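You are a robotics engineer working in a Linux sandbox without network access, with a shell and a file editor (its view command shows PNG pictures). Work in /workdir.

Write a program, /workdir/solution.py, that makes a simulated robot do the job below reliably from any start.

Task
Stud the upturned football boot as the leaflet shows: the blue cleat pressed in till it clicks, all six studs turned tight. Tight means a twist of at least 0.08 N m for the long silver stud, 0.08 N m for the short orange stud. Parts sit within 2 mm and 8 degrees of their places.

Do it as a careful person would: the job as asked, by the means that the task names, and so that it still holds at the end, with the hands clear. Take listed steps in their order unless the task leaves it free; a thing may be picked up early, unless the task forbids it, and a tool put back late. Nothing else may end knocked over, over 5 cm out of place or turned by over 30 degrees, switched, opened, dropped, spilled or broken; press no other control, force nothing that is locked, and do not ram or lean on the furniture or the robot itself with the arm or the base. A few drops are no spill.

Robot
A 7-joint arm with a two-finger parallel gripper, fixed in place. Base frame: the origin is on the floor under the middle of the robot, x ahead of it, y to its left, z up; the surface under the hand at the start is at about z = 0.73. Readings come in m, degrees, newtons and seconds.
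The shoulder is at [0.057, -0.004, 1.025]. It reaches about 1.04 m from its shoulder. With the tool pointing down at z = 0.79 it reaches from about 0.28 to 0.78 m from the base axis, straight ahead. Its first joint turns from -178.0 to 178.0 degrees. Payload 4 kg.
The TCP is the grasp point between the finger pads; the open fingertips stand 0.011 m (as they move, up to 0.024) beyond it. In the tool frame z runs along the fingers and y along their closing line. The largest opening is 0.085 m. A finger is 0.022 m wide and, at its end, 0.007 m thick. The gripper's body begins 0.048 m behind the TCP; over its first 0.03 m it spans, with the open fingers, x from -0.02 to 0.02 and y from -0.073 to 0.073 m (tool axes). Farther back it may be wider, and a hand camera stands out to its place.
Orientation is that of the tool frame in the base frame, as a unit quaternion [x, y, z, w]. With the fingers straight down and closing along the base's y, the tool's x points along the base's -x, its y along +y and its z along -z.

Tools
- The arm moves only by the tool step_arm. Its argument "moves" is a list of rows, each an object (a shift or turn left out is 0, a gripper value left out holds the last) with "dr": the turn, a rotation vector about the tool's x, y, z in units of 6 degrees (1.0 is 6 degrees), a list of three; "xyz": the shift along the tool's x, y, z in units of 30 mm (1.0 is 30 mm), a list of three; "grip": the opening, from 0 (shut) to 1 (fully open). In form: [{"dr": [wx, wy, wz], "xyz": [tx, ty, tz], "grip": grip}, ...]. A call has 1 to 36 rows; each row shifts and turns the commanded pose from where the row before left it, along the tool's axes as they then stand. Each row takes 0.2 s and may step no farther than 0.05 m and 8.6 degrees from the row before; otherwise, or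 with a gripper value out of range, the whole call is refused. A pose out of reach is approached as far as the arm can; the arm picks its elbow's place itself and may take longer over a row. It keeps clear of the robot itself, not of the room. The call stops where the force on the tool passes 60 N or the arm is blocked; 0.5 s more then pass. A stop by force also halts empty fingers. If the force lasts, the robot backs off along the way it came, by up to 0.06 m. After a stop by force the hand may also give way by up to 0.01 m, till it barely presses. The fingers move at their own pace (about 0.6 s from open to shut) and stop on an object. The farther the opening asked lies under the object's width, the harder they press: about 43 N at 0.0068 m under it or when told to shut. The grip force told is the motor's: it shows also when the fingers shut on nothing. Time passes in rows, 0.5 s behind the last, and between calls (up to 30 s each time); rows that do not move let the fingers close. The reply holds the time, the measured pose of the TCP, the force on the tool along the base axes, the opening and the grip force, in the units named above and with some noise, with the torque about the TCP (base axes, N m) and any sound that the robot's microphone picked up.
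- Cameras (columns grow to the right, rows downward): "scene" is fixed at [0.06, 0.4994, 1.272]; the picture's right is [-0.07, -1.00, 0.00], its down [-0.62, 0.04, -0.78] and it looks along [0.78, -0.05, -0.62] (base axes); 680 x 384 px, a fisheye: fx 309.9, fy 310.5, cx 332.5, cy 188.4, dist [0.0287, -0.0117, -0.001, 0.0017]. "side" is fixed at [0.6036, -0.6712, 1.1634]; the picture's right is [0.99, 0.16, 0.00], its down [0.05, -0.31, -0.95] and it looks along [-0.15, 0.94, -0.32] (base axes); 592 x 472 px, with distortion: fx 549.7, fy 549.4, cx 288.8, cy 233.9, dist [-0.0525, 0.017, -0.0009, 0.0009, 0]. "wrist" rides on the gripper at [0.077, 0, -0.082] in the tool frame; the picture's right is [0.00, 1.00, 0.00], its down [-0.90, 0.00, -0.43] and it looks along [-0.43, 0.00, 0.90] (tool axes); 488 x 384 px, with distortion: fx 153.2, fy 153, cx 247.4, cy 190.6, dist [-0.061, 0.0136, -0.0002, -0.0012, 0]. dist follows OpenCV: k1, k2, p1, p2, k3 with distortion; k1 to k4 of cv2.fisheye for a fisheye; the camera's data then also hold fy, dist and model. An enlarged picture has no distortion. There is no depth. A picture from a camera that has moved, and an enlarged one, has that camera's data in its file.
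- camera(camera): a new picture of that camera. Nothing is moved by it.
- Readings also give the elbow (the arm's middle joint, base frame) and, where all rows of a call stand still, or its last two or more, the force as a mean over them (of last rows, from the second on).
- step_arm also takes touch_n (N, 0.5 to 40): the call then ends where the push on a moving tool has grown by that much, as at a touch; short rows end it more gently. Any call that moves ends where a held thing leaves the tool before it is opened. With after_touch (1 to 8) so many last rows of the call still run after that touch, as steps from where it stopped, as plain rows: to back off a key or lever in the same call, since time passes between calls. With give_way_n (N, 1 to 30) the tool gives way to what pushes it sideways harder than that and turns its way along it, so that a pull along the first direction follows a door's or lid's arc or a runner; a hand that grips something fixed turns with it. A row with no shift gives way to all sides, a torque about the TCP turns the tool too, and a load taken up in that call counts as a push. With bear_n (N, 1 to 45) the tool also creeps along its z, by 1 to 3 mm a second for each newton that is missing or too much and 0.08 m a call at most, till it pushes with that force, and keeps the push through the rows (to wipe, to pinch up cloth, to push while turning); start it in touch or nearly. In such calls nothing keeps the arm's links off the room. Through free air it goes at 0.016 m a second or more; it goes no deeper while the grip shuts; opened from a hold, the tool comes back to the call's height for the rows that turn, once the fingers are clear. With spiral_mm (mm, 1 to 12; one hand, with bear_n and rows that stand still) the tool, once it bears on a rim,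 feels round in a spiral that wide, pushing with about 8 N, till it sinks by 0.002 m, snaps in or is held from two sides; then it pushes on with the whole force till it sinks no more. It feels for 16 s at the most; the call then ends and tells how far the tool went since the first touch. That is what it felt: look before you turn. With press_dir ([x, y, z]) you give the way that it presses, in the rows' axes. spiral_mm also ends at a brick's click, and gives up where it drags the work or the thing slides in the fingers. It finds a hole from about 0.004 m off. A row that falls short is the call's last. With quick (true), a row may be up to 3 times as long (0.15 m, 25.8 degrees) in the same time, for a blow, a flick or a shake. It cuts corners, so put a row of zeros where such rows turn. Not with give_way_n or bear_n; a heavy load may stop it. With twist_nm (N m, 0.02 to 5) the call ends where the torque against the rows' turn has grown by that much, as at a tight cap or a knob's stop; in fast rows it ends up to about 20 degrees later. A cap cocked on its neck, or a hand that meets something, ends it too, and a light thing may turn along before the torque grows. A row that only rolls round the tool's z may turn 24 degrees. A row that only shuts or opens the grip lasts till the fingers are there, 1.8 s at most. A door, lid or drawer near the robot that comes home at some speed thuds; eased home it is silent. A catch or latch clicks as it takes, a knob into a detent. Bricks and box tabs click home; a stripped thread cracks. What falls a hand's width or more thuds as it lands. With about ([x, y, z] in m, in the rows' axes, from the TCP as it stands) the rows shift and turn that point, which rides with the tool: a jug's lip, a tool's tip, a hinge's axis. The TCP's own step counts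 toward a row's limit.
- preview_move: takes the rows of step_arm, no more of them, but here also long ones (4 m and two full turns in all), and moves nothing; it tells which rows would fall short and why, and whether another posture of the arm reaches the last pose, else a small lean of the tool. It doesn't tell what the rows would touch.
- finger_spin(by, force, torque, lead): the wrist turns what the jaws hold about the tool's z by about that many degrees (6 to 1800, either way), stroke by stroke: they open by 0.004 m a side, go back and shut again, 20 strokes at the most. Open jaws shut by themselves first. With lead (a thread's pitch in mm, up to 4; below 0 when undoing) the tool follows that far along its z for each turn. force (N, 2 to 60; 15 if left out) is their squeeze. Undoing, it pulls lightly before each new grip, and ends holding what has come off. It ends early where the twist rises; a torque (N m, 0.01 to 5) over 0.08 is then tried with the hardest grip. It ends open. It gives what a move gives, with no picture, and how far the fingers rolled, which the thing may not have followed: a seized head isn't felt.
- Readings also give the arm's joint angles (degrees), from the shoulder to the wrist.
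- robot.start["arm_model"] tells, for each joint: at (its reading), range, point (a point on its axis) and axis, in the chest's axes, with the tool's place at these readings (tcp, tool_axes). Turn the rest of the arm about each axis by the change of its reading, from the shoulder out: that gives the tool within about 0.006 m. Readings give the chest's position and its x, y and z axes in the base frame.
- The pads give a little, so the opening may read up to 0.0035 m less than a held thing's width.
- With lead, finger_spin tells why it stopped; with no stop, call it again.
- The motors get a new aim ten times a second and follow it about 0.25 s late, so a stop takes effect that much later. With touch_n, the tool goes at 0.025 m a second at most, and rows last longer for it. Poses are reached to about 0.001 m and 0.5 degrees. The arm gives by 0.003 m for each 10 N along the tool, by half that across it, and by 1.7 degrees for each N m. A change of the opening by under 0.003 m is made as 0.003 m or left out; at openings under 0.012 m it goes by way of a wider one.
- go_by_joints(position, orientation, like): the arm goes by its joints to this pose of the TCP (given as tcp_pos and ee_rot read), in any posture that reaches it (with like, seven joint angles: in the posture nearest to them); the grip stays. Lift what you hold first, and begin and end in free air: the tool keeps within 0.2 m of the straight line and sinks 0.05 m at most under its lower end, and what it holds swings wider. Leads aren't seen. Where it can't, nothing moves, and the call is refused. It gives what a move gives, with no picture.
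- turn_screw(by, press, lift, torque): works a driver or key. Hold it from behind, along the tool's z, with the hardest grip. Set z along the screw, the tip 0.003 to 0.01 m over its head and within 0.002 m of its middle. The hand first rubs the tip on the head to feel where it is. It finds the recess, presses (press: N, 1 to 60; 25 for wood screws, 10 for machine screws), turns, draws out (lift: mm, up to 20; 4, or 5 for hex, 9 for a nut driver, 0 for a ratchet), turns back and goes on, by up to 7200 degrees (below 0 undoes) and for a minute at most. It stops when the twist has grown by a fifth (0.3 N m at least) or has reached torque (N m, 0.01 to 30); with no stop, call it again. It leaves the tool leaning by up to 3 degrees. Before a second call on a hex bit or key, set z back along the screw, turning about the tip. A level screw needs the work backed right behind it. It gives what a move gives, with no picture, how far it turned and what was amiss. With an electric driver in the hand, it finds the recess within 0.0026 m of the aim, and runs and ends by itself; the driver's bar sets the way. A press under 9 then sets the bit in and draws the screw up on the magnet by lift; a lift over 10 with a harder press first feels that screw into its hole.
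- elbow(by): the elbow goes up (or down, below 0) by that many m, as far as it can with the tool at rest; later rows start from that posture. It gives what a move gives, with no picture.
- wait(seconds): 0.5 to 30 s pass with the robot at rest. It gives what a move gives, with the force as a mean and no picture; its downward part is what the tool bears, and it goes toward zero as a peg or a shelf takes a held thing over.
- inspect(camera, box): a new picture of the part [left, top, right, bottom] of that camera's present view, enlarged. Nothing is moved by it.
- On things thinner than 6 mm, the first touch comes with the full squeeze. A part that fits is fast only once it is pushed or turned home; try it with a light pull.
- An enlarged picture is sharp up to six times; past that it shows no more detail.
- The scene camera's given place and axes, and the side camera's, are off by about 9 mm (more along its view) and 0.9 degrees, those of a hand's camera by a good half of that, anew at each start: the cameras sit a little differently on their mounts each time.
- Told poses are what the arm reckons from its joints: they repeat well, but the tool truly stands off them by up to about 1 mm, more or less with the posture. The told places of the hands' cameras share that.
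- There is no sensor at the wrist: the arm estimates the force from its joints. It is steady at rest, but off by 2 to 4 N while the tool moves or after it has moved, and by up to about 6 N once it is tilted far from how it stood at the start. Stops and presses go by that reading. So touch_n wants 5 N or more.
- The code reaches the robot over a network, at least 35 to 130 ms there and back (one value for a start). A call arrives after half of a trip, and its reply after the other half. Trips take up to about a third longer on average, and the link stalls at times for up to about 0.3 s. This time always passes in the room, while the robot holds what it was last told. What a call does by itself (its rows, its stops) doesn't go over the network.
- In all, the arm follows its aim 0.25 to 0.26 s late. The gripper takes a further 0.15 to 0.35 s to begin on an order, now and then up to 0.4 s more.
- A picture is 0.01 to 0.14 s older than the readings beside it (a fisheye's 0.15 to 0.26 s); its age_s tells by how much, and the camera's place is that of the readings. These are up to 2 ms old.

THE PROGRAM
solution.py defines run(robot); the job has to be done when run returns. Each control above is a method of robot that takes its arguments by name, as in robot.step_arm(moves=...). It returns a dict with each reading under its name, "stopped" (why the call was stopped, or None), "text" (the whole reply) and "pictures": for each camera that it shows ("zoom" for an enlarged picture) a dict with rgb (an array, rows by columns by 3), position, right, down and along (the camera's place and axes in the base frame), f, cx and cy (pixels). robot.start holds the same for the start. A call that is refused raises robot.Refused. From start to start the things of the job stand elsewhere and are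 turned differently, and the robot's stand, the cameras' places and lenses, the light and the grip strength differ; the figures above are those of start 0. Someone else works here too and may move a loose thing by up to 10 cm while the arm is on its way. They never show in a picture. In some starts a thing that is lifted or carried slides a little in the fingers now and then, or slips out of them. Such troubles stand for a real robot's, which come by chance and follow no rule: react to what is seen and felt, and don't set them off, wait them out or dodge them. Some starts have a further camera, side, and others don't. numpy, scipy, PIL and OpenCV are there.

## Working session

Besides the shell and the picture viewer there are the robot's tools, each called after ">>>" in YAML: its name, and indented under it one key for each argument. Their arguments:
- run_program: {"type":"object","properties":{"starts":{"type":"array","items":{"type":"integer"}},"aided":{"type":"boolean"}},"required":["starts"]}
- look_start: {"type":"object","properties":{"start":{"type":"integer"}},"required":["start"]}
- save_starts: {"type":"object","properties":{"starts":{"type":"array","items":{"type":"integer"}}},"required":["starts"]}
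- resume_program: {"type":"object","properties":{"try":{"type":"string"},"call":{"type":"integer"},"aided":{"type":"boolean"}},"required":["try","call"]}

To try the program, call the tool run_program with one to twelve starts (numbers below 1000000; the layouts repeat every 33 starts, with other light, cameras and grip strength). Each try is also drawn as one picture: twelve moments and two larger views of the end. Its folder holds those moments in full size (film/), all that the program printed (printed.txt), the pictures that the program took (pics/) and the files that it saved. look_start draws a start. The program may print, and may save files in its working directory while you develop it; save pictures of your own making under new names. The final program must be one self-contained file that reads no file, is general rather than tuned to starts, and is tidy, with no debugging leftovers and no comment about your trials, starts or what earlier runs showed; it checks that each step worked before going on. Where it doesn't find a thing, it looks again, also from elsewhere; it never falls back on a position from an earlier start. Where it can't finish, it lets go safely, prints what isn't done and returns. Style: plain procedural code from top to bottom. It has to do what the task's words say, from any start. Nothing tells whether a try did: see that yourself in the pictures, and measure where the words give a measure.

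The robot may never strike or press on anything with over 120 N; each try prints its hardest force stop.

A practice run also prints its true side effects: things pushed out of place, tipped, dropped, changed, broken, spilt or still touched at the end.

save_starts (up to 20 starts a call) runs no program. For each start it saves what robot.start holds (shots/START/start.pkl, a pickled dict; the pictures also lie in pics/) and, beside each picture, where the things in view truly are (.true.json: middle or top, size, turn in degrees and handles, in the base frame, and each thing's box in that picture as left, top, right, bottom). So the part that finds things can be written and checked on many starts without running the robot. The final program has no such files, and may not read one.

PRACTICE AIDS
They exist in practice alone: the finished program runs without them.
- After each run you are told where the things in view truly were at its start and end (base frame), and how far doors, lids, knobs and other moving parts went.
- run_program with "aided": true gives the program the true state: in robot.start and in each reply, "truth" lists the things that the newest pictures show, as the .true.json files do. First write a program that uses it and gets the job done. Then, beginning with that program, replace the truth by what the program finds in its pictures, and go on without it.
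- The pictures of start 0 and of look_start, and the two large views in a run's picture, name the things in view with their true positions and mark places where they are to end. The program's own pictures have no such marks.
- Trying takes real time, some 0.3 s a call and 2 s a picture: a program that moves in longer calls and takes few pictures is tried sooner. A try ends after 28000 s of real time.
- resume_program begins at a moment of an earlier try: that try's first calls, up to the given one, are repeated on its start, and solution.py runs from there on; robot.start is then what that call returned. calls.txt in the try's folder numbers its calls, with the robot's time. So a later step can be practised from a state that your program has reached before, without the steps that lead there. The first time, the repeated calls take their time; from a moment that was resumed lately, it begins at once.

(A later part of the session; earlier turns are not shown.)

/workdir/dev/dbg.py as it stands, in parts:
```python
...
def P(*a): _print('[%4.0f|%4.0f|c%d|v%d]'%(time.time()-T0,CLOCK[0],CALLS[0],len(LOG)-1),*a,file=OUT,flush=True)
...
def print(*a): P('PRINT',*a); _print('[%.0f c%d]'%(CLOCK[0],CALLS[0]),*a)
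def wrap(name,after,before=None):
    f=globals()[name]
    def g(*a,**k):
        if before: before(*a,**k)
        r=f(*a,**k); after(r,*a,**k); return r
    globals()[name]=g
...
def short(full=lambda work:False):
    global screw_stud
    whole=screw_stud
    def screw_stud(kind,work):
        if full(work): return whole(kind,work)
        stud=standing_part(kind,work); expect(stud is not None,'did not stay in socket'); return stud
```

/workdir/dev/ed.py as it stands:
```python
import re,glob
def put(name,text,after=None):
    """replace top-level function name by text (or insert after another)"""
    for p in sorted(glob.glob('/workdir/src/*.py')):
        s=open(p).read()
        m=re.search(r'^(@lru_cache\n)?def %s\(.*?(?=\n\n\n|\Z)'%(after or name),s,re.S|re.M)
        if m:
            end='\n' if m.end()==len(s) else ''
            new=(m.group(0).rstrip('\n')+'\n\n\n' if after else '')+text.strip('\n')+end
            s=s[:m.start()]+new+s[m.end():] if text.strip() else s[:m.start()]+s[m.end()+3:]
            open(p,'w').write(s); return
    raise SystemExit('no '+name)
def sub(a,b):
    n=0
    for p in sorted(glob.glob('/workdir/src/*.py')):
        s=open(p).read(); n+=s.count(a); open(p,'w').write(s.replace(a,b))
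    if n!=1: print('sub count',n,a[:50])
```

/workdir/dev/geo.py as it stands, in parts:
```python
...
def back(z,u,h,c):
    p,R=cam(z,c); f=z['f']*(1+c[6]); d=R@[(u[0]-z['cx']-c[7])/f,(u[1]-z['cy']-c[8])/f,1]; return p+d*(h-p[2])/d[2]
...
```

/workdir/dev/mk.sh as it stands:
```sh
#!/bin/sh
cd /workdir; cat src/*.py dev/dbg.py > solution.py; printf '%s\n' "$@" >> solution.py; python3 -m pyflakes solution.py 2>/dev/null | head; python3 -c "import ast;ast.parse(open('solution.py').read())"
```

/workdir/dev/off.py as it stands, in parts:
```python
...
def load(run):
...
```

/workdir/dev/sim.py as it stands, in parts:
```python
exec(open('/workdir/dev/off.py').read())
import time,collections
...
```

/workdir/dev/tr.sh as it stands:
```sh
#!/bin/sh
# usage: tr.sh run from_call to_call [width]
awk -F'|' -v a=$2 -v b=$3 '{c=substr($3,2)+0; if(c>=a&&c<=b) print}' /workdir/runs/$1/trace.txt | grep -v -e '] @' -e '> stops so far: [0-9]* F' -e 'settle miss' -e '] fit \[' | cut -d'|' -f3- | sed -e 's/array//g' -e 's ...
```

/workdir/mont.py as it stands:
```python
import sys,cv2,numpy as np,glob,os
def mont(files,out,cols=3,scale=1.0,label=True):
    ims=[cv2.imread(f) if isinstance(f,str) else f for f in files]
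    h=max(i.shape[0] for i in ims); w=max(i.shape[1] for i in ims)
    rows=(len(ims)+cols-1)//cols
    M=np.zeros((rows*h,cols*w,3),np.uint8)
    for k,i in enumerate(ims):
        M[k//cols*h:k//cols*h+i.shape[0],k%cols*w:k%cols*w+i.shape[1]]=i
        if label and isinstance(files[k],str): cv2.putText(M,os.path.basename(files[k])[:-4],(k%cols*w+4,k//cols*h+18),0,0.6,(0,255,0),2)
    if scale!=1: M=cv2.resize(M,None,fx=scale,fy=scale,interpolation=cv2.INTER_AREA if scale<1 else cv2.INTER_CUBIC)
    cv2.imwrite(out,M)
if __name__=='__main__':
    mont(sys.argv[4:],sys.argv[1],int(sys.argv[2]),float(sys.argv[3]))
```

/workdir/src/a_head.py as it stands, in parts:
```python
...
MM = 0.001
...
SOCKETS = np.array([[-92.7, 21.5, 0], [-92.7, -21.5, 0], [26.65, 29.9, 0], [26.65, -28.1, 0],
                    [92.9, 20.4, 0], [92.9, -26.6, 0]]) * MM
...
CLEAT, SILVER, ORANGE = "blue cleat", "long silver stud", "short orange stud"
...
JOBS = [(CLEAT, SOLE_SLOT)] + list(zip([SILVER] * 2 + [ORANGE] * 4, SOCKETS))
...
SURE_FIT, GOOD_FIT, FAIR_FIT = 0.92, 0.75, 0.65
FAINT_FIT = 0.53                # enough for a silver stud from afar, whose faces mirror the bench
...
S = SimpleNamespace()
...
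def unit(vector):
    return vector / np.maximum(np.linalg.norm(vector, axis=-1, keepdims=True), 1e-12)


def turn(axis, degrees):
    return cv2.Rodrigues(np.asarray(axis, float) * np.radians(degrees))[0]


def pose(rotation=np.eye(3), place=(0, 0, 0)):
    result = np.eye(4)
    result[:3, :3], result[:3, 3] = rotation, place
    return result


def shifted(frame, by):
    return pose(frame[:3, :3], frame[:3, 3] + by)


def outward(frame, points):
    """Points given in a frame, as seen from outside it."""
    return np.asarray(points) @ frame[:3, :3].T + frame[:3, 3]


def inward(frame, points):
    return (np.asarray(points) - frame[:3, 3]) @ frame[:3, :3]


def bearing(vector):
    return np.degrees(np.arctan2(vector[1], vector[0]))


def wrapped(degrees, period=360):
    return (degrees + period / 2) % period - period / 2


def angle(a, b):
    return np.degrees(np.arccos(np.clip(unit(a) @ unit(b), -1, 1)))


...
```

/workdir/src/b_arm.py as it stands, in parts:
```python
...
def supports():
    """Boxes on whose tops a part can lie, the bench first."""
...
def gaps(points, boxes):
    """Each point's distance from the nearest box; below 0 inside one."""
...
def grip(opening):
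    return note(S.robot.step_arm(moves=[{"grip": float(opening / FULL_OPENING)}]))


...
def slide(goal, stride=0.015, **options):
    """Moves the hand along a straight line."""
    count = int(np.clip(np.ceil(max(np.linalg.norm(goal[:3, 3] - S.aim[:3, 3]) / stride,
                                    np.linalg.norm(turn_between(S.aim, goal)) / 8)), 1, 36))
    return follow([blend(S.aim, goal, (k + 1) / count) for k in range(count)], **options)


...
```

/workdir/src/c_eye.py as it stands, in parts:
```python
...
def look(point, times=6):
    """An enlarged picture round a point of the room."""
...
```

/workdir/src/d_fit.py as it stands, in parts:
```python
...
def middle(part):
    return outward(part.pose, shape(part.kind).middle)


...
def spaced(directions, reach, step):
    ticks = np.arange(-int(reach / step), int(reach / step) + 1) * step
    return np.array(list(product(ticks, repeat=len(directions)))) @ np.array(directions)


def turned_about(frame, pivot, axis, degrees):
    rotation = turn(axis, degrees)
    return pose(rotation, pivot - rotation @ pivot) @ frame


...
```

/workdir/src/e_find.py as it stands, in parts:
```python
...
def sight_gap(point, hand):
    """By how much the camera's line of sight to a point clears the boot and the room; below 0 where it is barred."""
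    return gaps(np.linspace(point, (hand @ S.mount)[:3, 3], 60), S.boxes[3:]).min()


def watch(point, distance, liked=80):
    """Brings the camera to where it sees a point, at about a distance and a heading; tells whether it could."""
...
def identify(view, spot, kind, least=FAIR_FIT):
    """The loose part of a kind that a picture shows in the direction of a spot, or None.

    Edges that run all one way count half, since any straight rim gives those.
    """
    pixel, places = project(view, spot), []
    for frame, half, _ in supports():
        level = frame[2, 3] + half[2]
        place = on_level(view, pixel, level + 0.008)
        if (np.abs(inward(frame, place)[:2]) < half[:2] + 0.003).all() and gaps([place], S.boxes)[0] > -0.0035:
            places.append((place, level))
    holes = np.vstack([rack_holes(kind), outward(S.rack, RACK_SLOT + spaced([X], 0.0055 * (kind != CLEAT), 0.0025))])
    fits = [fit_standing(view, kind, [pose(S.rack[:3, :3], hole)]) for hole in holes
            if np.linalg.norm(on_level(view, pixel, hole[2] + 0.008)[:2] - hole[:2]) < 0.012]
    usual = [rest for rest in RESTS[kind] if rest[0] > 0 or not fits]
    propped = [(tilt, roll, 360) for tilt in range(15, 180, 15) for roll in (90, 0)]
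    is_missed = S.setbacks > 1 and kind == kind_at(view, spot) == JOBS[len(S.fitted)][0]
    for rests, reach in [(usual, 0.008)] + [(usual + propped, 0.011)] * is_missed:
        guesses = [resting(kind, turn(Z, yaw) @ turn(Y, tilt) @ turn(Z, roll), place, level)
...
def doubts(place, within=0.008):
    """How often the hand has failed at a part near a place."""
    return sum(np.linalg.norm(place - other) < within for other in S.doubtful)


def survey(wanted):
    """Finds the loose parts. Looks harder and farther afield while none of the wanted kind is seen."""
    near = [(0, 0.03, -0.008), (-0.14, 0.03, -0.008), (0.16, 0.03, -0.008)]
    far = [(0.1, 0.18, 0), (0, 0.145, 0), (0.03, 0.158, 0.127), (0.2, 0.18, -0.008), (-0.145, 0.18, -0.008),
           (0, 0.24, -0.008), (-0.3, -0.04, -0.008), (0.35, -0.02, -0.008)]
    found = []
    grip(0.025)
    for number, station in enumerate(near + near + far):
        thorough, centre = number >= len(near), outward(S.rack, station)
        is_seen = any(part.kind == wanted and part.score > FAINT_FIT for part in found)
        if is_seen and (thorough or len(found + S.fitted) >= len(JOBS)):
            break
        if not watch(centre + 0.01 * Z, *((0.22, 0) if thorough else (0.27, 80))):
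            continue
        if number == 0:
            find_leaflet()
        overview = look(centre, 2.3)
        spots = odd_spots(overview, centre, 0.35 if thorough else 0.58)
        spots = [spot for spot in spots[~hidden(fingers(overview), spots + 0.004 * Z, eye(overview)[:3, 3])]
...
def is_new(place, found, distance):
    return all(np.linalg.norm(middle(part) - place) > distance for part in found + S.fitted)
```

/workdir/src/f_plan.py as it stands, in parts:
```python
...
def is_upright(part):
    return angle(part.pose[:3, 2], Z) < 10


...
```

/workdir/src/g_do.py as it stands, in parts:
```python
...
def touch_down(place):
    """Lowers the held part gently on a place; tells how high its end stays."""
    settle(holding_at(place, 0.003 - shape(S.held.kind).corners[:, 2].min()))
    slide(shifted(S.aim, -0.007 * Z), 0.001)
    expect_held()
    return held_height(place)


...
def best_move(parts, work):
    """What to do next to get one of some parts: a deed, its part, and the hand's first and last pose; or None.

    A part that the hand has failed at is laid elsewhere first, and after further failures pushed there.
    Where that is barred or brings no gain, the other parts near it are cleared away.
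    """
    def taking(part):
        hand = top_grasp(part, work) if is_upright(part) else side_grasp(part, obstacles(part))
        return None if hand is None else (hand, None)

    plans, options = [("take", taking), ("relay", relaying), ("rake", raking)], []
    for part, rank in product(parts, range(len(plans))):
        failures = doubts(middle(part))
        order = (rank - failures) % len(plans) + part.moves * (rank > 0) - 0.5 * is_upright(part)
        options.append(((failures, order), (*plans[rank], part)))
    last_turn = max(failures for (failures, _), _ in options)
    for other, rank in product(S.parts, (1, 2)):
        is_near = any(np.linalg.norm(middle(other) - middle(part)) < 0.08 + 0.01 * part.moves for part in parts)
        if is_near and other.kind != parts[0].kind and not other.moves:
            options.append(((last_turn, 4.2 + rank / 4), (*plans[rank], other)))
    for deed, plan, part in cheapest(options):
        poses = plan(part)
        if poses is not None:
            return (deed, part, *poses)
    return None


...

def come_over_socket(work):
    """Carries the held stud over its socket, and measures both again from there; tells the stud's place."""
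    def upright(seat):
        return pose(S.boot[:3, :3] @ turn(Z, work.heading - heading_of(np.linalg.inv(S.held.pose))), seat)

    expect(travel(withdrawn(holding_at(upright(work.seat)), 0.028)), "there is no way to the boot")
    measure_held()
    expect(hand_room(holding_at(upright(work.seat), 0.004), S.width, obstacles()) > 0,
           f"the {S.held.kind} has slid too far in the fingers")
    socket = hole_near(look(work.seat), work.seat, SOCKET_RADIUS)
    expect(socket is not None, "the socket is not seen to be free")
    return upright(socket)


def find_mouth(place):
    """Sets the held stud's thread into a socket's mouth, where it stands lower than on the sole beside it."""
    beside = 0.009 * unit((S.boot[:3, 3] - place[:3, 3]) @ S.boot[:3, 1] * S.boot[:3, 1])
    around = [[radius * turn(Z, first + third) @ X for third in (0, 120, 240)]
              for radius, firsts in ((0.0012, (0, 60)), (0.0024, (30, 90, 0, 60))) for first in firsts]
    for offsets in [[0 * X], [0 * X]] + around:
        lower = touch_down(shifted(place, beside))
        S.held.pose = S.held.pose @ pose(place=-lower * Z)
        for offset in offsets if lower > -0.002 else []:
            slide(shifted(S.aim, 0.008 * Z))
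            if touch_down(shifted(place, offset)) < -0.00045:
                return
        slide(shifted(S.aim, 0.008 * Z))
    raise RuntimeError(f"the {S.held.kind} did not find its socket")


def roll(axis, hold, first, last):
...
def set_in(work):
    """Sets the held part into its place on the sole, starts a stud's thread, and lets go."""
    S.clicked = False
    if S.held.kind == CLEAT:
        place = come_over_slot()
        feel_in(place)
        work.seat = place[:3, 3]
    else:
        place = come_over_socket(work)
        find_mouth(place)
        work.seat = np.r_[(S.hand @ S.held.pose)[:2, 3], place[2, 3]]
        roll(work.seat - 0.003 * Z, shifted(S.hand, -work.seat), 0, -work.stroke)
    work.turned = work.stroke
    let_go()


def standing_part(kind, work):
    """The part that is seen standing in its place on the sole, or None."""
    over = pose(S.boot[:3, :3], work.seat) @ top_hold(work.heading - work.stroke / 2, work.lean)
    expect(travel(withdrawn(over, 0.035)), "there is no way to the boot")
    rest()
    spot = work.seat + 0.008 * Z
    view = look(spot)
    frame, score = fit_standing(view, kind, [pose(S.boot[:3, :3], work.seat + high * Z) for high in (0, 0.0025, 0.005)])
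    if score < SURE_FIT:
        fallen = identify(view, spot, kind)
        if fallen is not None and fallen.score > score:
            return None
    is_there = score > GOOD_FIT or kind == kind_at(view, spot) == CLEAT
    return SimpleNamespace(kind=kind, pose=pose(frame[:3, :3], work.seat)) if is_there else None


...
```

```bash
cd /workdir && python3 - <<'E'
exec(open('/workdir/dev/ed.py').read())
put('find_mouth','''
def find_mouth(place):
    """Sets the held stud's thread into a socket's mouth, where it stands lower than on the sole beside it."""
    beside = 0.009 * unit((S.boot[:3, 3] - place[:3, 3]) @ S.boot[:3, 1] * S.boot[:3, 1])
    around = [[radius * turn(Z, first + third) @ X for third in (0, 120, 240)]
              for radius, firsts in ((0.0012, (0, 60)), (0.0024, (30, 90, 0, 60))) for first in firsts]
    for offsets in [[0 * X], [0 * X]] + around:
        lower = touch_down(shifted(place, beside))
        S.held.pose = S.held.pose @ pose(place=-lower * Z)
        for offset in offsets if lower > -0.002 else []:
            if not lift_off() or touch_down(shifted(place, offset)) < -0.00045:
                return
        if not lift_off():
            return
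    raise RuntimeError(f"the {S.held.kind} did not find its socket")
''')
put('lift_off','''
def lift_off():
    """Lifts the held stud off the sole; tells False if the socket has caught its thread and holds it back."""
    pull = -slide(shifted(S.aim, 0.0085 * Z))["wrist_force"][2]
    return pull < 7 or S.aim[2, 3] - S.hand[2, 3] < 0.002
''',after='come_over_socket')
sub('''    S.clicked = False
    if S.held.kind == CLEAT:''','''    S.clicked, work.turned = False, 0
    if S.held.kind == CLEAT:''')
sub('''        if fallen is not None and fallen.score > score:
            return None''','''        if fallen is not None and fallen.score > score:
            S.parts = [fallen]
            return None''')
sub('''    found = []
    grip(0.025)''','''    found = [part for part in S.parts if is_on_sole(part) and not doubts(middle(part))]
    grip(0.025)''')
put('is_on_sole','''
def is_on_sole(part):
    return part.score > GOOD_FIT and middle(part)[2] > S.boot[2, 3]
''',after='is_new')
sub("- 0.5 * is_upright(part)\n","- is_upright(part) / 2 - 3 * is_on_sole(part)\n")
E
awk 'length>120' src/*.py; grep -n "S.parts" src/*.py
```

```text
src/b_arm.py:148:    loose = [box_round(part, S.brushing) for part in S.parts if part is not but]
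src/c_eye.py:212:    S.parts, S.fitted, S.doubtful = [], [], []
src/e_find.py:95:    found = [part for part in S.parts if is_on_sole(part) and not doubts(middle(part))]
src/e_find.py:118:    S.parts = []
src/e_find.py:121:        better = [other.kind for other in S.parts].count(part.kind)
src/e_find.py:123:            S.parts.append(part)
src/g_do.py:44:    S.parts = [other for other in S.parts if other is not part]
src/g_do.py:139:    S.parts.insert(0, seen)
src/g_do.py:214:    for other, rank in product(S.parts, (1, 2)):
src/g_do.py:229:        if move is not None or len(S.parts) == 1:
src/g_do.py:239:        parts = [part for part in S.parts if part.kind == kind]
src/g_do.py:350:            S.parts = [fallen]
```

```bash
cd /workdir && python3 - <<'E'
exec(open('/workdir/dev/ed.py').read())
sub('''        if fallen is not None and fallen.score > score:
            S.parts = [fallen]
''','''        if fallen is not None and fallen.score > score and not is_upright(fallen):
            S.parts = [fallen] + [part for part in S.parts if not is_on_sole(part)]
''')
sub("- 3 * is_on_sole(part)","- 1.8 * is_on_sole(part)")
E
awk 'length>120' src/*.py
cat > /tmp/inj.py <<'E'
_pw=plan_work
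def plan_work(kind,target):
    global cheapest
    c=cheapest
    if len(S.fitted)==1 and IS141(): cheapest=lambda o:c([(k-100*(w.lean==40),w) for k,w in o])
    try: return _pw(kind,target)
    finally: cheapest=c
IS141=lambda:S.mount_error[2,3]>.0105 and abs(S.rack[0,3]-.4675)<.003
_fm=find_mouth; DONE=set()
def find_mouth(place):
    n=len(S.fitted)
    if n not in DONE and not IS141() and n in (1,3):
        DONE.add(n)
        if n==1:
            touch_down(shifted(place,.007*S.boot[:3,0]-.007*S.boot[:3,1])); slide(shifted(S.aim,.006*Z)); slide(turned_about(S.aim,S.aim[:3,3],S.boot[:3,0],25)); grip(.04)
        else:
            _fm(place); grip(.03)
        S.held=None; raise RuntimeError('test release')
    return _fm(place)
_fp=fit_part
def fit_part(k,t): return len(S.fitted)>=(2 if IS141() else 4) or _fp(k,t)
short(lambda w:len(S.fitted)==3 or IS141())
E
sh dev/mk.sh "$(cat /tmp/inj.py)"
```

```text
(no output)
```

>>> run_program:
  starts: [141,152,153,154]
  aided: true

```text
start 141: the program ran to its end; ended at 1021 s after 698 calls; force stops 0; side effects: none; picture: runs/054_start141/film.png
truly, at the start (base frame, m): blue centre cleat middle [0.728, 0.052, 0.736], turned 63.0 degrees; long silver stud middle [0.552, 0.062, 0.738], turned -151.0 degrees; long silver stud middle [0.486, 0.119, 0.738], turned -148.0 degrees; short orange stud middle [0.637, -0.014, 0.738], turned 1.0 degrees; short orange stud middle [0.317, 0.25, 0.738], turned -135.0 degrees; short orange stud middle [0.551, -0.068, 0.738], turned -107.0 degrees; short orange stud middle [0.441, 0.059, 0.738], turned 21.0 degrees; boot leaflet middle [0.306, 0.461, 0.863], turned -43.0 degrees; yellow sneaker middle [0.008, 0.714, 1.038], turned -135.0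 degrees
truly, at the end (base frame, m): blue centre cleat middle [0.62, 0.149, 0.866], turned -46.0 degrees; long silver stud middle [0.53, 0.272, 0.87], turned -124.0 degrees; long silver stud middle [0.486, 0.119, 0.738], turned -148.0 degrees; short orange stud middle [0.637, -0.014, 0.738], turned 1.0 degrees; short orange stud middle [0.317, 0.25, 0.738], turned -135.0 degrees; short orange stud middle [0.551, -0.068, 0.738], turned -107.0 degrees; short orange stud middle [0.441, 0.059, 0.738], turned 21.0 degrees; black heel tip middle [0.701, -0.091, 0.745], turned 45.0 degrees
[82 c67] Setback: the blue cleat is not where it was seen.
[270 c204] Setback: the arm was stopped on its way: the held thing left the tool; the commanded pose is now the measured one.
[1021 c698] Not done, still to be fitted: long silver stud, short orange stud, short orange stud, short orange stud, short orange stud.
end t=1021 real=796 calls=698 views=198 fitted=2

start 152: the program ran to its end; ended at 6205 s after 1737 calls; force stops 0; side effects: none; picture: runs/054_start152/film.png
truly, at the start (base frame, m): blue centre cleat middle [0.528, 0.038, 0.736], turned -164.0 degrees; long silver stud middle [0.358, 0.148, 0.738], turned -112.0 degrees; long silver stud middle [0.471, 0.133, 0.738], turned 29.0 degrees; short orange stud middle [0.582, 0.022, 0.738], turned 84.0 degrees; short orange stud middle [0.638, -0.212, 0.738], turned 134.0 degrees; short orange stud middle [0.608, -0.082, 0.738], turned -27.0 degrees; short orange stud middle [0.699, -0.134, 0.738], turned -35.0 degrees; boot leaflet middle [0.341, 0.361, 0.863], turned -48.0 degrees; yellow sneaker middle [0.043, 0.608, 1.038], turned -135.0 degrees
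truly, at the end (base frame, m): blue centre cleat middle [0.656, 0.043, 0.866], turned 135.0 degrees; long silver stud middle [0.547, 0.139, 0.871], turned 107.0 degrees; long silver stud middle [0.565, 0.166, 0.874], turned -55.0 degrees; short orange stud middle [0.601, -0.041, 0.738], turned 85.0 degrees; short orange stud middle [0.638, -0.212, 0.738], turned 134.0 degrees; short orange stud middle [0.608, -0.082, 0.738], turned -27.0 degrees; short orange stud middle [0.699, -0.134, 0.738], turned -35.0 degrees
[94 c73] Setback: the blue cleat slipped out of the fingers.
[140 c110] Setback: the fingers missed the blue cleat.
[419 c289] Setback: test release.
[606 c412] Setback: the socket is not seen to be free.
[697 c458] Setback: the socket is not seen to be free.
[804 c509] Setback: the socket is not seen to be free.
[1055 c669] Setback: the long silver stud is not where it was seen.
[1252 c830] Setback: the long silver stud is not where it was seen.
[1810 c932] Setback: the long silver stud is not where it was seen.
[2371 c1027] Setback: the long silver stud is not where it was seen.
[2901 c1125] Setback: the fingers met something on their way down.
[3400 c1220] Setback: the long silver stud is not where it was seen.
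[3935 c1319] Setback: the long silver stud is not where it was seen.
[4201 c1406] Setback: the hand cannot get at a long silver stud.
[4773 c1494] Setback: the hand cannot get at a long silver stud.
[5082 c1539] Setback: the hand cannot get at a long silver stud.
[5680 c1637] Setback: the long silver stud is not where it was seen.
[5983 c1731] Setback: the hand cannot get at a long silver stud.
[6205 c1737] Not done, still to be fitted: long silver stud, short orange stud, short orange stud, short orange stud, short orange stud.
end t=6205 real=7256 calls=1737 views=984 fitted=2

start 153: the program ran to its end; ended at 1383 s after 910 calls; force stops 0; side effects: none; picture: runs/054_start153/film.png
truly, at the start (base frame, m): blue centre cleat middle [0.676, 0.053, 0.736], turned 133.0 degrees; long silver stud middle [0.77, -0.095, 0.738], turned 150.0 degrees; long silver stud middle [0.717, -0.165, 0.738], turned 82.0 degrees; short orange stud middle [0.55, 0.117, 0.738], turned -113.0 degrees; short orange stud middle [0.709, -0.005, 0.738], turned -71.0 degrees; short orange stud middle [0.649, 0.094, 0.738], turned -76.0 degrees; short orange stud middle [0.552, 0.015, 0.738], turned 40.0 degrees; boot leaflet middle [0.425, 0.367, 0.863], turned -32.0 degrees
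truly, at the end (base frame, m): blue centre cleat middle [0.762, 0.078, 0.866], turned -45.0 degrees; long silver stud middle [0.64, 0.17, 0.874], turned 106.0 degrees; long silver stud middle [0.671, 0.201, 0.874], turned -55.0 degrees; short orange stud middle [0.55, 0.117, 0.738], turned -113.0 degrees; short orange stud middle [0.709, -0.005, 0.738], turned -71.0 degrees; short orange stud middle [0.649, 0.094, 0.738], turned -76.0 degrees; short orange stud middle [0.761, 0.122, 0.867], turned 165.0 degrees; black heel tip middle [0.842, -0.162, 0.745], turned 45.0 degrees; black heel tip middle [0.889, -0.115, 0.745], turned 45.0 degrees
[89 c62] Setback: the arm was stopped on its way: the held thing left the tool; the commanded pose is now the measured one.
[171 c111] Setback: the arm was stopped on its way: the held thing left the tool; the commanded pose is now the measured one.
[337 c195] Setback: the arm was stopped on its way: the held thing left the tool; the commanded pose is now the measured one.
[547 c343] Setback: test release.
[946 c585] Setback: test release.
[1383 c910] Not done, still to be fitted: short orange stud, short orange stud, short orange stud.
end t=1383 real=1032 calls=910 views=176 fitted=4

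start 154: the program ran to its end; ended at 6485 s after 1516 calls; force stops 0; side effects: none; picture: runs/054_start154/film.png
truly, at the start (base frame, m): blue centre cleat middle [0.42, 0.117, 0.736], turned 174.0 degrees; long silver stud middle [0.583, 0.052, 0.738], turned -42.0 degrees; long silver stud middle [0.454, 0.023, 0.738], turned -40.0 degrees; short orange stud middle [0.54, -0.041, 0.738], turned -129.0 degrees; short orange stud middle [0.533, 0.063, 0.738], turned 138.0 degrees; short orange stud middle [0.688, -0.196, 0.738], turned 121.0 degrees; short orange stud middle [0.642, -0.015, 0.738], turned 118.0 degrees; boot leaflet middle [0.416, 0.369, 0.863], turned -48.0 degrees
truly, at the end (base frame, m): blue centre cleat middle [0.726, 0.043, 0.866], turned 135.0 degrees; long silver stud middle [0.636, 0.166, 0.874], turned -175.0 degrees; long silver stud middle [0.629, 0.141, 0.871], turned 54.0 degrees; short orange stud middle [0.54, -0.041, 0.738], turned -129.0 degrees; short orange stud middle [0.533, 0.063, 0.738], turned 138.0 degrees; short orange stud middle [0.688, -0.196, 0.738], turned 121.0 degrees; short orange stud middle [0.754, -0.152, 0.738], turned -160.0 degrees; boot leaflet middle [0.404, 0.387, 0.863], turned -49.0 degrees
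[259 c177] Setback: test release.
[554 c362] Setback: the long silver stud is not where it was seen.
[734 c512] Setback: no loose long silver stud was found.
[1422 c639] Setback: the long silver stud is not where it was seen.
[1910 c736] Setback: the hand cannot get at a long silver stud.
[2750 c897] Setback: the hand cannot get at a long silver stud.
[2856 c935] Setback: the long silver stud is not where it was seen.
[3160 c1020] Setback: the hand cannot get at a long silver stud.
[3902 c1110] Setback: the long silver stud is not where it was seen.
[4201 c1194] Setback: the hand cannot get at a long silver stud.
[5406 c1337] Setback: the long silver stud is not where it was seen.
[5732 c1424] Setback: the hand cannot get at a long silver stud.
[6216 c1510] Setback: the hand cannot get at a long silver stud.
[6485 c1516] Not done, still to be fitted: long silver stud, short orange stud, short orange stud, short orange stud, short orange stud.
end t=6485 real=7860 calls=1516 views=931 fitted=2
```

```bash
cd /workdir && cp dev/final_v1.txt solution.py; ls -la runs/054_*/log.pkl; sh dev/tr.sh 054_start152 285 300 200 | head -8; sh dev/tr.sh 054_start152 405 420 200 | head -12; echo; sh dev/tr.sh 054_start154 175 190 200 | head; grep -h "identify.*\('silver'\)" runs/054_start15[24]/trace.txt | grep " 12[0-9]\.\]" | cut -c1-200 | head -30; echo; sh dev/tr.sh 054_start153 340 400 200 | grep -v "None TRUE None" | head -30
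```

```text
-rw-r--r-- 1 agent agent  8953496 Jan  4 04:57 runs/054_start141/log.pkl
-rw-r--r-- 1 agent agent 47128738 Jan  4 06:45 runs/054_start152/log.pkl
-rw-r--r-- 1 agent agent 12258288 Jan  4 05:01 runs/054_start153/log.pkl
-rw-r--r-- 1 agent agent 46386929 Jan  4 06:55 runs/054_start154/log.pkl
c286|v110] touch 0.37 off [-0.29 -0.06] (20, 0, 0)
c289|v110] PRINT Setback: test release.
c296|v111] identify silver [-93. 180. 125.] None TRUE ('silver', None, 42)
c296|v111] standing None {'name': 'long silver stud', 'centre': [0.564, 0.153, 0.873], 'size': [0.016, 0.018, 0.025], 'yaw': 159.0, 'tilt': 42, 'foot_top_z': [0.856, 0.89]}
c300|v112] leaflet [-182.86 52.17 -13.97]
c407|v151] pick None w16.1
c411|v152] held w16.1 prior [ 0.66 0. -4.37] a-0 fit [ 0.25 0.36 -4.66] a-0 1.14 free [ 0.12 0.36 -4.59] a0 1.16 TRUE (([-0.84, -0.87, -4.5 ]), 0, 0)
c412|v153] PRINT Setback: the socket is not seen to be free.
c417|v153] > stopped in row 24: the force on the tool changed by as much as was asked; the commanded pose now lies on the row's line, as far along as the tool got F [-0.2, 2.2, 0.2]

c177|v63] PRINT Setback: test release.
c184|v64] identify silver [-93. 180. 125.] None TRUE ('silver', None, 42)
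c184|v64] standing None {'name': 'long silver stud', 'centre': [0.635, 0.152, 0.873], 'size': [0.016, 0.018, 0.025], 'yaw': -127.0, 'tilt': 42, 'foot_top_z': [0.859, 0.888]}
c188|v65] leaflet [-180.67 62.82 -14. ]
c190|v67] identify orange [-94. 32. -8.] o(-92.4,34.3,-8.0)t90b-176/1.19 TRUE ('orange', ([ 0.61, -0.38, -0.07]), 90)
[ 352| 428|c296|v111] identify silver [-93. 180. 125.] None TRUE ('silver', None, 42)
[ 525| 630|c424|v154] identify silver [-93. 180. 125.] None TRUE ('silver', None, 42)
[ 619| 722|c470|v172] identify silver [-93. 180. 125.] None TRUE ('silver', None, 42)
[ 730| 829|c521|v195] identify silver [-93. 180. 125.] None TRUE ('silver', None, 42)
[1600|1576|c921|v451] identify silver [-103.  197.  127.] None TRUE ('silver', None, 0)
[2350|2146|c1017|v517] identify silver [-104.  198.  127.] None TRUE ('silver', None, 0)
[4206|3695|c1304|v696] identify silver [-110.  204.  127.] None TRUE ('silver', None, 0)
[4850|4201|c1400|v757] identify silver [-117.  191.  127.] None TRUE ('silver', None, 0)
[5612|4773|c1488|v820] identify silver [-121.  187.  127.] None TRUE ('silver', None, 0)
[6418|5450|c1626|v912] identify silver [-103.  198.  127.] None TRUE ('silver', None, 0)
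[ 215| 268|c184|v64] identify silver [-93. 180. 125.] None TRUE ('silver', None, 42)
[1045|1005|c593|v314] identify silver [-104.  199.  127.] None TRUE ('silver', None, 0)
[2563|2235|c819|v463] identify silver [-116.  192.  127.] None TRUE ('silver', None, 0)
[3656|3160|c1009|v581] identify silver [-107.  206.  127.] None TRUE ('silver', None, 0)
[3904|3160|c1018|v590] identify silver [-87. 136. 127.] s(-154.1,142.7,-4.3)t29b-5/0.61 TRUE ('silver', array([ -62.1 ,   41.87, -129.35]), 90)
[4981|4201|c1183|v700] identify silver [-107.  206.  127.] None TRUE ('silver', None, 0)
[5210|4201|c1192|v709] identify silver [-87. 136. 127.] s(-154.3,142.9,-4.3)t29b-5/0.61 TRUE ('silver', array([ -62.06,   42.13, -129.35]), 90)
[5722|4738|c1268|v758] identify silver [-116.  192.  127.] None TRUE ('silver', None, 0)
[7084|5732|c1422|v865] identify silver [-87. 136. 127.] s(-168.3,131.8,-4.3)t29b2/0.64 TRUE ('silver', array([ -79.82,   44.26, -129.35]), 90)
[7752|6216|c1508|v928] identify silver [-87. 136. 127.] s(-153.9,142.7,-4.3)t29b-5/0.59 TRUE ('silver', array([ -61.88,   41.69, -129.35]), 90)

c340|v113] touch -0.08 off [-0.2 -0.25] (20, 0, 0)
c343|v113] PRINT Setback: test release.
c350|v114] identify silver [-93. 180. 125.] s(-94.8,170.7,124.9)t90b79/0.78 TRUE ('silver', ([2.58, 2.52, 0.06]), 90)
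c350|v114] standing None {'name': 'long silver stud', 'centre': [0.659, 0.194, 0.871], 'size': [0.016, 0.018, 0.025], 'yaw': 15.0, 'tilt': 90, 'foot_top_z': [0.863, 0.879]}
c354|v115] leaflet [-157.94 75.82 -14.15]
c356|v117] identify orange [-119. 32. -8.] o(-119.9,34.8,-8.0)t90b-67/1.04 TRUE ('orange', ([-1.84, 0.66, 0.2 ]), 90)
c357|v118] identify orange [-32. 90. -8.] o(-33.3,89.5,-8.0)t90b-30/1.10 TRUE ('orange', ([-0.84, 1.56, 0.2 ]), 90)
c358|v119] identify orange [-45. -33. -8.] o(-45.7,-35.8,-8.0)t90b84/1.16 TRUE ('orange', ([-0.84, 0.26, 0.2 ]), 90)
c361|v122] identify orange [80. 60. -8.] o(78.6,61.4,-8.0)t90b-25/1.13 TRUE ('orange', ([-1.14, 1.86, 0.2 ]), 90)
c362|v123] identify silver [182. 39. -8.] s(186.2,40.0,-8.0)t90b-165/1.00 TRUE ('silver', ([-0.74, 1.96, 0.2 ]), 90)
c363|v124] survey o(-45.7,-35.8,-8.0)t90b84/1.16 o(78.6,61.4,-8.0)t90b-25/1.13 o(-33.3,89.5,-8.0)t90b-30/1.10 o(-119.9,34.8,-8.0)t90b-67/1.04 s(186.2,40.0,-8.0)t90b-165/1.00 s(-94.8,170.7,124.9)t90b79
c363|v124] move relay s(-94.8,170.7,124.9)t90b79/0.78 (-10, 0, 0) (170, 0, 0) [145. 59. -14.5]
c367|v125] identify silver [-95. 171. 125.] s(-95.6,166.5,124.9)t90b-100/1.01 TRUE ('silver', ([-0.92, 0.12, 0.06]), 90)
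c371|v125] pick None w25.1
c379|v126] identify silver [146. 59. -9.] s(144.2,58.1,-8.0)t90b80/1.32 TRUE ('silver', ([-0.82, 0.37, 0.2 ]), 90)
c379|v126] move take s(144.2,58.1,-8.0)t90b80/1.32 (80, 0, 0) False False
c384|v127] identify silver [144. 58. -8.] s(144.5,58.4,-8.0)t90b80/1.34 TRUE ('silver', ([-0.42, 0.37, 0.2 ]), 90)
c390|v127] pick None w18.2
c392|v128] held w18.2 prior [-4.23 -0. -6.38] a90 fit [-4.08 -0.06 -6.26] a90 1.27 free [-4.15 -0.05 -6.32] a91 1.32 TRUE (([-3.93, 0.64, -6.09]), 90, 90)
c398|v129] held w16.0 prior [-4.08 -0. -6.26] a90 fit [ -4.09 0.11 -10.96] a90 0.79 free [ -4.14 0.11 -11.44] a94 1.07 TRUE (([ -4.3 , -0.16, -10.39]), 6, 0)
```

```bash
cd /workdir && cat dev/v1.py; python3 dev/v1.py 054_start152:111 054_start154:64,590,709 054_start153:114 ; sh dev/tr.sh 054_start154 995 1020 200 | head -40
```

```text
__name__='x'
exec(open('/workdir/dev/f1.py').read())
ims=[]
for a in sys.argv[1:]:
    run,ids=a.split(':'); V=load(run)
    for i in eval('['+ids+']'):
        im=bgr(V[i]); cv2.putText(im,f'{run[9:]}:{i}',(4,20),0,.7,(0,255,0),2); ims.append(im)
print(ims[0].shape)
mont(ims,'v/a.png',4 if len(ims)>6 else 3,.8 if len(ims)>6 else 1)
c995|v570] identify silver [113. 92. 0.] None TRUE None
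c996|v571] identify silver [78. 90. 0.] None TRUE None
c997|v572] identify silver [-51. 91. 0.] None TRUE None
c998|v573] identify silver [-8. 91. 0.] None TRUE None
c999|v574] identify silver [124. 198. 0.] None TRUE None
c1000|v575] identify silver [115. -23. 0.] None TRUE None
c1001|v576] identify silver [26. 90. 0.] None TRUE None
c1002|v577] identify silver [-124. 97. 0.] None TRUE None
c1003|v578] identify silver [ 83. -21. 0.] None TRUE None
c1008|v580] identify silver [-29. 162. 127.] None TRUE None
c1009|v581] identify silver [-107. 206. 127.] None TRUE ('silver', None, 0)
c1010|v582] identify silver [-11. 118. 127.] None TRUE None
c1011|v583] identify silver [-27. 196. 127.] None TRUE None
c1012|v584] identify silver [-53. 117. 127.] None TRUE None
c1013|v585] identify silver [-108. 121. 127.] None TRUE None
c1014|v586] identify silver [ 23. 207. 127.] None TRUE None
c1015|v587] identify silver [ 90. 131. 127.] s(121.6,135.1,8.5)t14b-169/0.55 TRUE None
c1016|v588] identify silver [ 91. 177. 127.] s(120.1,202.3,8.5)t14b-142/0.57 TRUE None
c1017|v589] identify silver [ 27. 130. 127.] None TRUE None
c1018|v590] identify silver [-87. 136. 127.] s(-154.1,142.7,-4.3)t29b-5/0.61 TRUE ('silver', ([ -62.1 , 41.87, -129.35]), 90)
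c1019|v591] identify silver [ 26. 186. 127.] s(24.4,220.6,-3.5)t14b-91/0.62 TRUE None
c1020|v592] identify silver [ 92. 114. 127.] None TRUE None
c1020|v592] survey o(200.7,-38.7,-8.0)t90b165/1.17 o(-92.6,34.1,-8.0)t90b-176/1.15 o(-13.9,-33.7,-8.0)t90b-84/1.05 o(216.3,39.1,-8.0)t90b-114/0.96 s(24.4,220.6,-3.5)t14b-91/0.62
c1020|v592] NO MOVE
c1020|v592] PRINT Setback: the hand cannot get at a long silver stud.bash:  6938 Killed                     python3 dev/v1.py 054_start152:111 054_start154:64,590,709 054_start153:114
```

View /workdir/v/a.png

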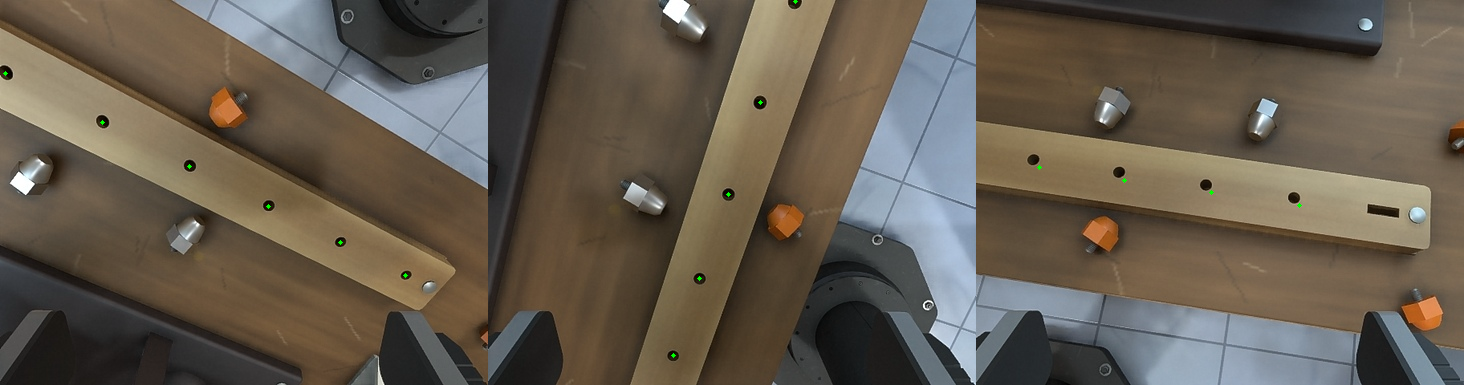

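```bash
cd /workdir && python3 - <<'E'
s=open('dev/off.py').read()
a=s.index("    V=[]\n"); b=s.index("def bgr")
s=s[:a]+'''    return [View(v) for v in L['views']]
class View:
    def __init__(s,v): vars(s).update(v); s.jpg=vars(s).pop('rgb')
    def __getattr__(s,n):
        if n!='rgb': raise AttributeError(n)
        s.rgb=(cv2.imdecode(np.frombuffer(s.jpg,np.uint8),1) if isinstance(s.jpg,bytes) else s.jpg).astype(np.float32); return s.rgb
'''+s[b:]
open('dev/off.py','w').write(s)
E
python3 dev/v1.py 054_start152:111,154 054_start154:64,590,709 054_start153:114
```

```text
(385, 488, 3)
```

View /workdir/v/a.png

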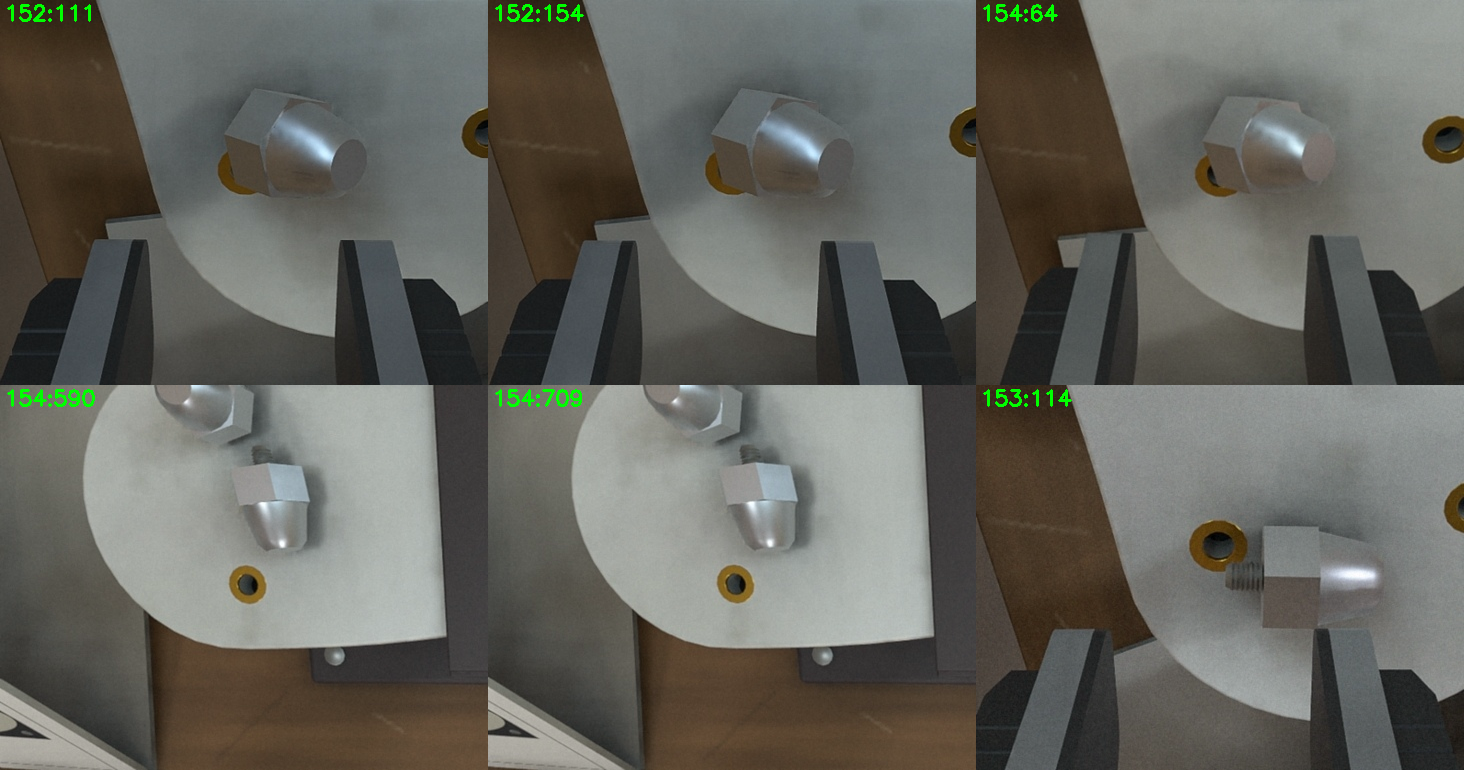

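```bash
cd /workdir && export OMP_NUM_THREADS=1 && python3 - <<'E'
exec(open('/workdir/dev/ed.py').read())
sub('''            S.parts = [fallen] + [part for part in S.parts if not is_on_sole(part)]
''','')
sub('''    found = [part for part in S.parts if is_on_sole(part) and not doubts(middle(part))]
''','''    found = []
''')
sub('''        is_seen = any(part.kind == wanted and part.score > FAINT_FIT for part in found)
''','''        if number == len(near) and S.setbacks:
            found += search_sole(wanted, outward(S.boot, JOBS[len(S.fitted)][1] + 0.008 * Z))
        is_seen = any(part.kind == wanted and part.score > FAINT_FIT for part in found)
''')
put('search_sole','''
def search_sole(kind, centre):
    """The part that lies on the sole round a point, if any, in a list. A silver stud does not stand out there."""
    if not watch(centre, 0.19):
        return []
    view, spots = look(centre, 5), centre + spaced([X, Y], 0.046, 0.015)
    seen = [identify(view, spot, kind) for spot in spots[gaps(spots, supports()) < 0.009]]
    seen = [part for part in seen if part is not None and is_on_sole(part) and is_new(middle(part), [], 0.013)]
    return sorted(seen, key=lambda part: -part.score)[:1]
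''',after='doubts')
sub('''        if (np.abs(inward(frame, place)[:2]) < half[:2] + 0.003).all() and gaps([place], S.boxes)[0] > -0.0035:
''','''        is_open = gaps([place], S.boxes)[0] > -0.0035 and sight_gap(place, view.hand) > -0.016
        if is_open and (np.abs(inward(frame, place)[:2]) < half[:2] + 0.003).all():
''')
E
awk 'length>120' src/*.py
cat > dev/f4.py <<'E'
__name__='x'
exec(open('/workdir/dev/f1.py').read())
ims=[]
def desc(p): return '%s(%d,%d,%d)t%db%d/%.2f'%(p.kind.split()[1][0],*inward(S.rack,middle(p))/MM,angle(p.pose[:3,2],Z),wrapped(bearing(p.pose[:3,2])-bearing(S.rack[:3,0])),p.score)
for run,ids in (('054_start152',[111,451]),('054_start154',[64,590,581,580,584]),('054_start153',[114])):
    V=load(run); S.fitted=S.fitted[:1]
    for i in ids:
      for S.setbacks in (1,):
        t0=time.time(); c=outward(S.boot,SOCKETS[0]+.008*Z); spots=c+spaced([X,Y],.046,.015); spots=spots[gaps(spots,supports())<.009]
        seen=[p for p in (identify(V[i],s,SILVER) for s in spots) if p]
        print(run,i,len(spots),[desc(p) for p in sorted(seen,key=lambda p:-p.score)],'%.0fs'%(time.time()-t0),[((inward(S.rack,t['centre'])/MM).round(),t['tilt']) for t in V[i].truth if 'silver' in t['name']],flush=True)
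E
python3 dev/f4.py
```

```text
054_start152 111 33 ['s(-84,170,126)t44b-89/1.12'] 38s [(array([-86., 171., 127.]), 42), (array([-137.,   90.,   -8.]), 104)]
054_start152 451 33 ['s(-92,179,129)t0b45/1.28'] 32s [(array([-88., 149., 125.]), 104), (array([-94., 180., 128.]), 0)]
054_start154 64 33 ['s(-83,169,127)t44b-82/1.00'] 35s [(array([-50.,  62.,  -8.]), 90), (array([-84., 169., 127.]), 42)]
054_start154 590 33 ['s(-80,157,125)t90b-80/1.02', 's(-80,157,125)t90b-80/1.02', 's(-92,179,129)t0b45/0.74'] 41s [(array([-93., 180., 128.]), 0), (array([-81., 157., 125.]), 90)]
054_start154 581 33 ['s(-92,179,129)t0b45/1.23'] 41s [(array([-93., 180., 128.]), 0), (array([-81., 157., 125.]), 90)]
054_start154 580 33 ['s(-80,157,125)t90b-81/1.03', 's(-80,157,125)t90b-81/1.03'] 41s [(array([-93., 180., 128.]), 0), (array([-81., 157., 125.]), 90)]
054_start154 584 33 ['s(-80,157,125)t90b-81/0.78', 's(-80,157,125)t90b-81/0.78'] 43s [(array([-93., 180., 128.]), 0), (array([-81., 157., 125.]), 90)]
054_start153 114 33 ['s(-131,157,124)t90b-95/1.48', 's(-95,166,124)t90b-100/1.21', 's(-95,166,124)t90b-100/1.01', 's(-94,170,124)t90b79/0.78'] 39s [(array([188.,  39.,  -8.]), 90), (array([-95., 167., 125.]), 90)]
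```

```bash
cd /workdir && grep -h "touch\|ran \|standing" runs/054_start141/trace.txt | tail -12 | cut -c1-150; cat > /tmp/inj.py <<'E'
ATTEMPTS=5
_fm=find_mouth; DONE=set()
def find_mouth(place):
    n=len(S.fitted)
    if n not in DONE and n in (1,3):
        DONE.add(n)
        touch_down(shifted(place,.007*S.boot[:3,0]-.007*S.boot[:3,1])); slide(shifted(S.aim,.006*Z)); slide(turned_about(S.aim,S.aim[:3,3],S.boot[:3,0],25)); grip(.04)
        S.held=None; raise RuntimeError('test release')
    return _fm(place)
_fp=fit_part
def fit_part(k,t): return len(S.fitted)>=4 or _fp(k,t)
short()
E
cat >> dev/dbg.py <<'E'
wrap('lift_off',lambda r:P('lift',r,S.last[0],(S.aim-S.hand)[:3,3]/MM))
E
sh dev/mk.sh "$(cat /tmp/inj.py)"
```

```text
[ 374| 426|c299|v167] touch -4.12 off [0.25 0.12] (90, 82, 0)
[ 404| 468|c326|v171] touch -3.67 off [0.25 0.2 ] (0, 0, 0)
[ 408| 474|c332|v172] standing 14 {'name': 'blue centre cleat', 'centre': [0.621, 0.149, 0.867], 'size': [0.021, 0.012, 0.019], 'yaw': -46.0, 'tilt': 
[ 470| 555|c386|v191] touch -3.83 off [0.04 0.27] (90, 86, 0)
[ 504| 600|c414|v195] touch 0.01 off [ 0.25 -0.2 ] (130, 40, 0)
[ 508| 605|c417|v195] touch -0.61 off [-0.69  0.24] (130, 40, 0)
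[ 520| 626|c424|v196] standing 27 {'name': 'long silver stud', 'centre': [0.53, 0.272, 0.874], 'size': [0.016, 0.018, 0.025], 'yaw': 176.0, 'tilt': 0,
[ 782| 992|c678|v196] ran 2123 total 2183
[ 784| 994|c681|v197] standing 26 {'name': 'long silver stud', 'centre': [0.53, 0.272, 0.87], 'size': [0.016, 0.018, 0.025], 'yaw': -124.0, 'tilt': 0,
[ 793|1012|c695|v197] ran 15 total 2198
```

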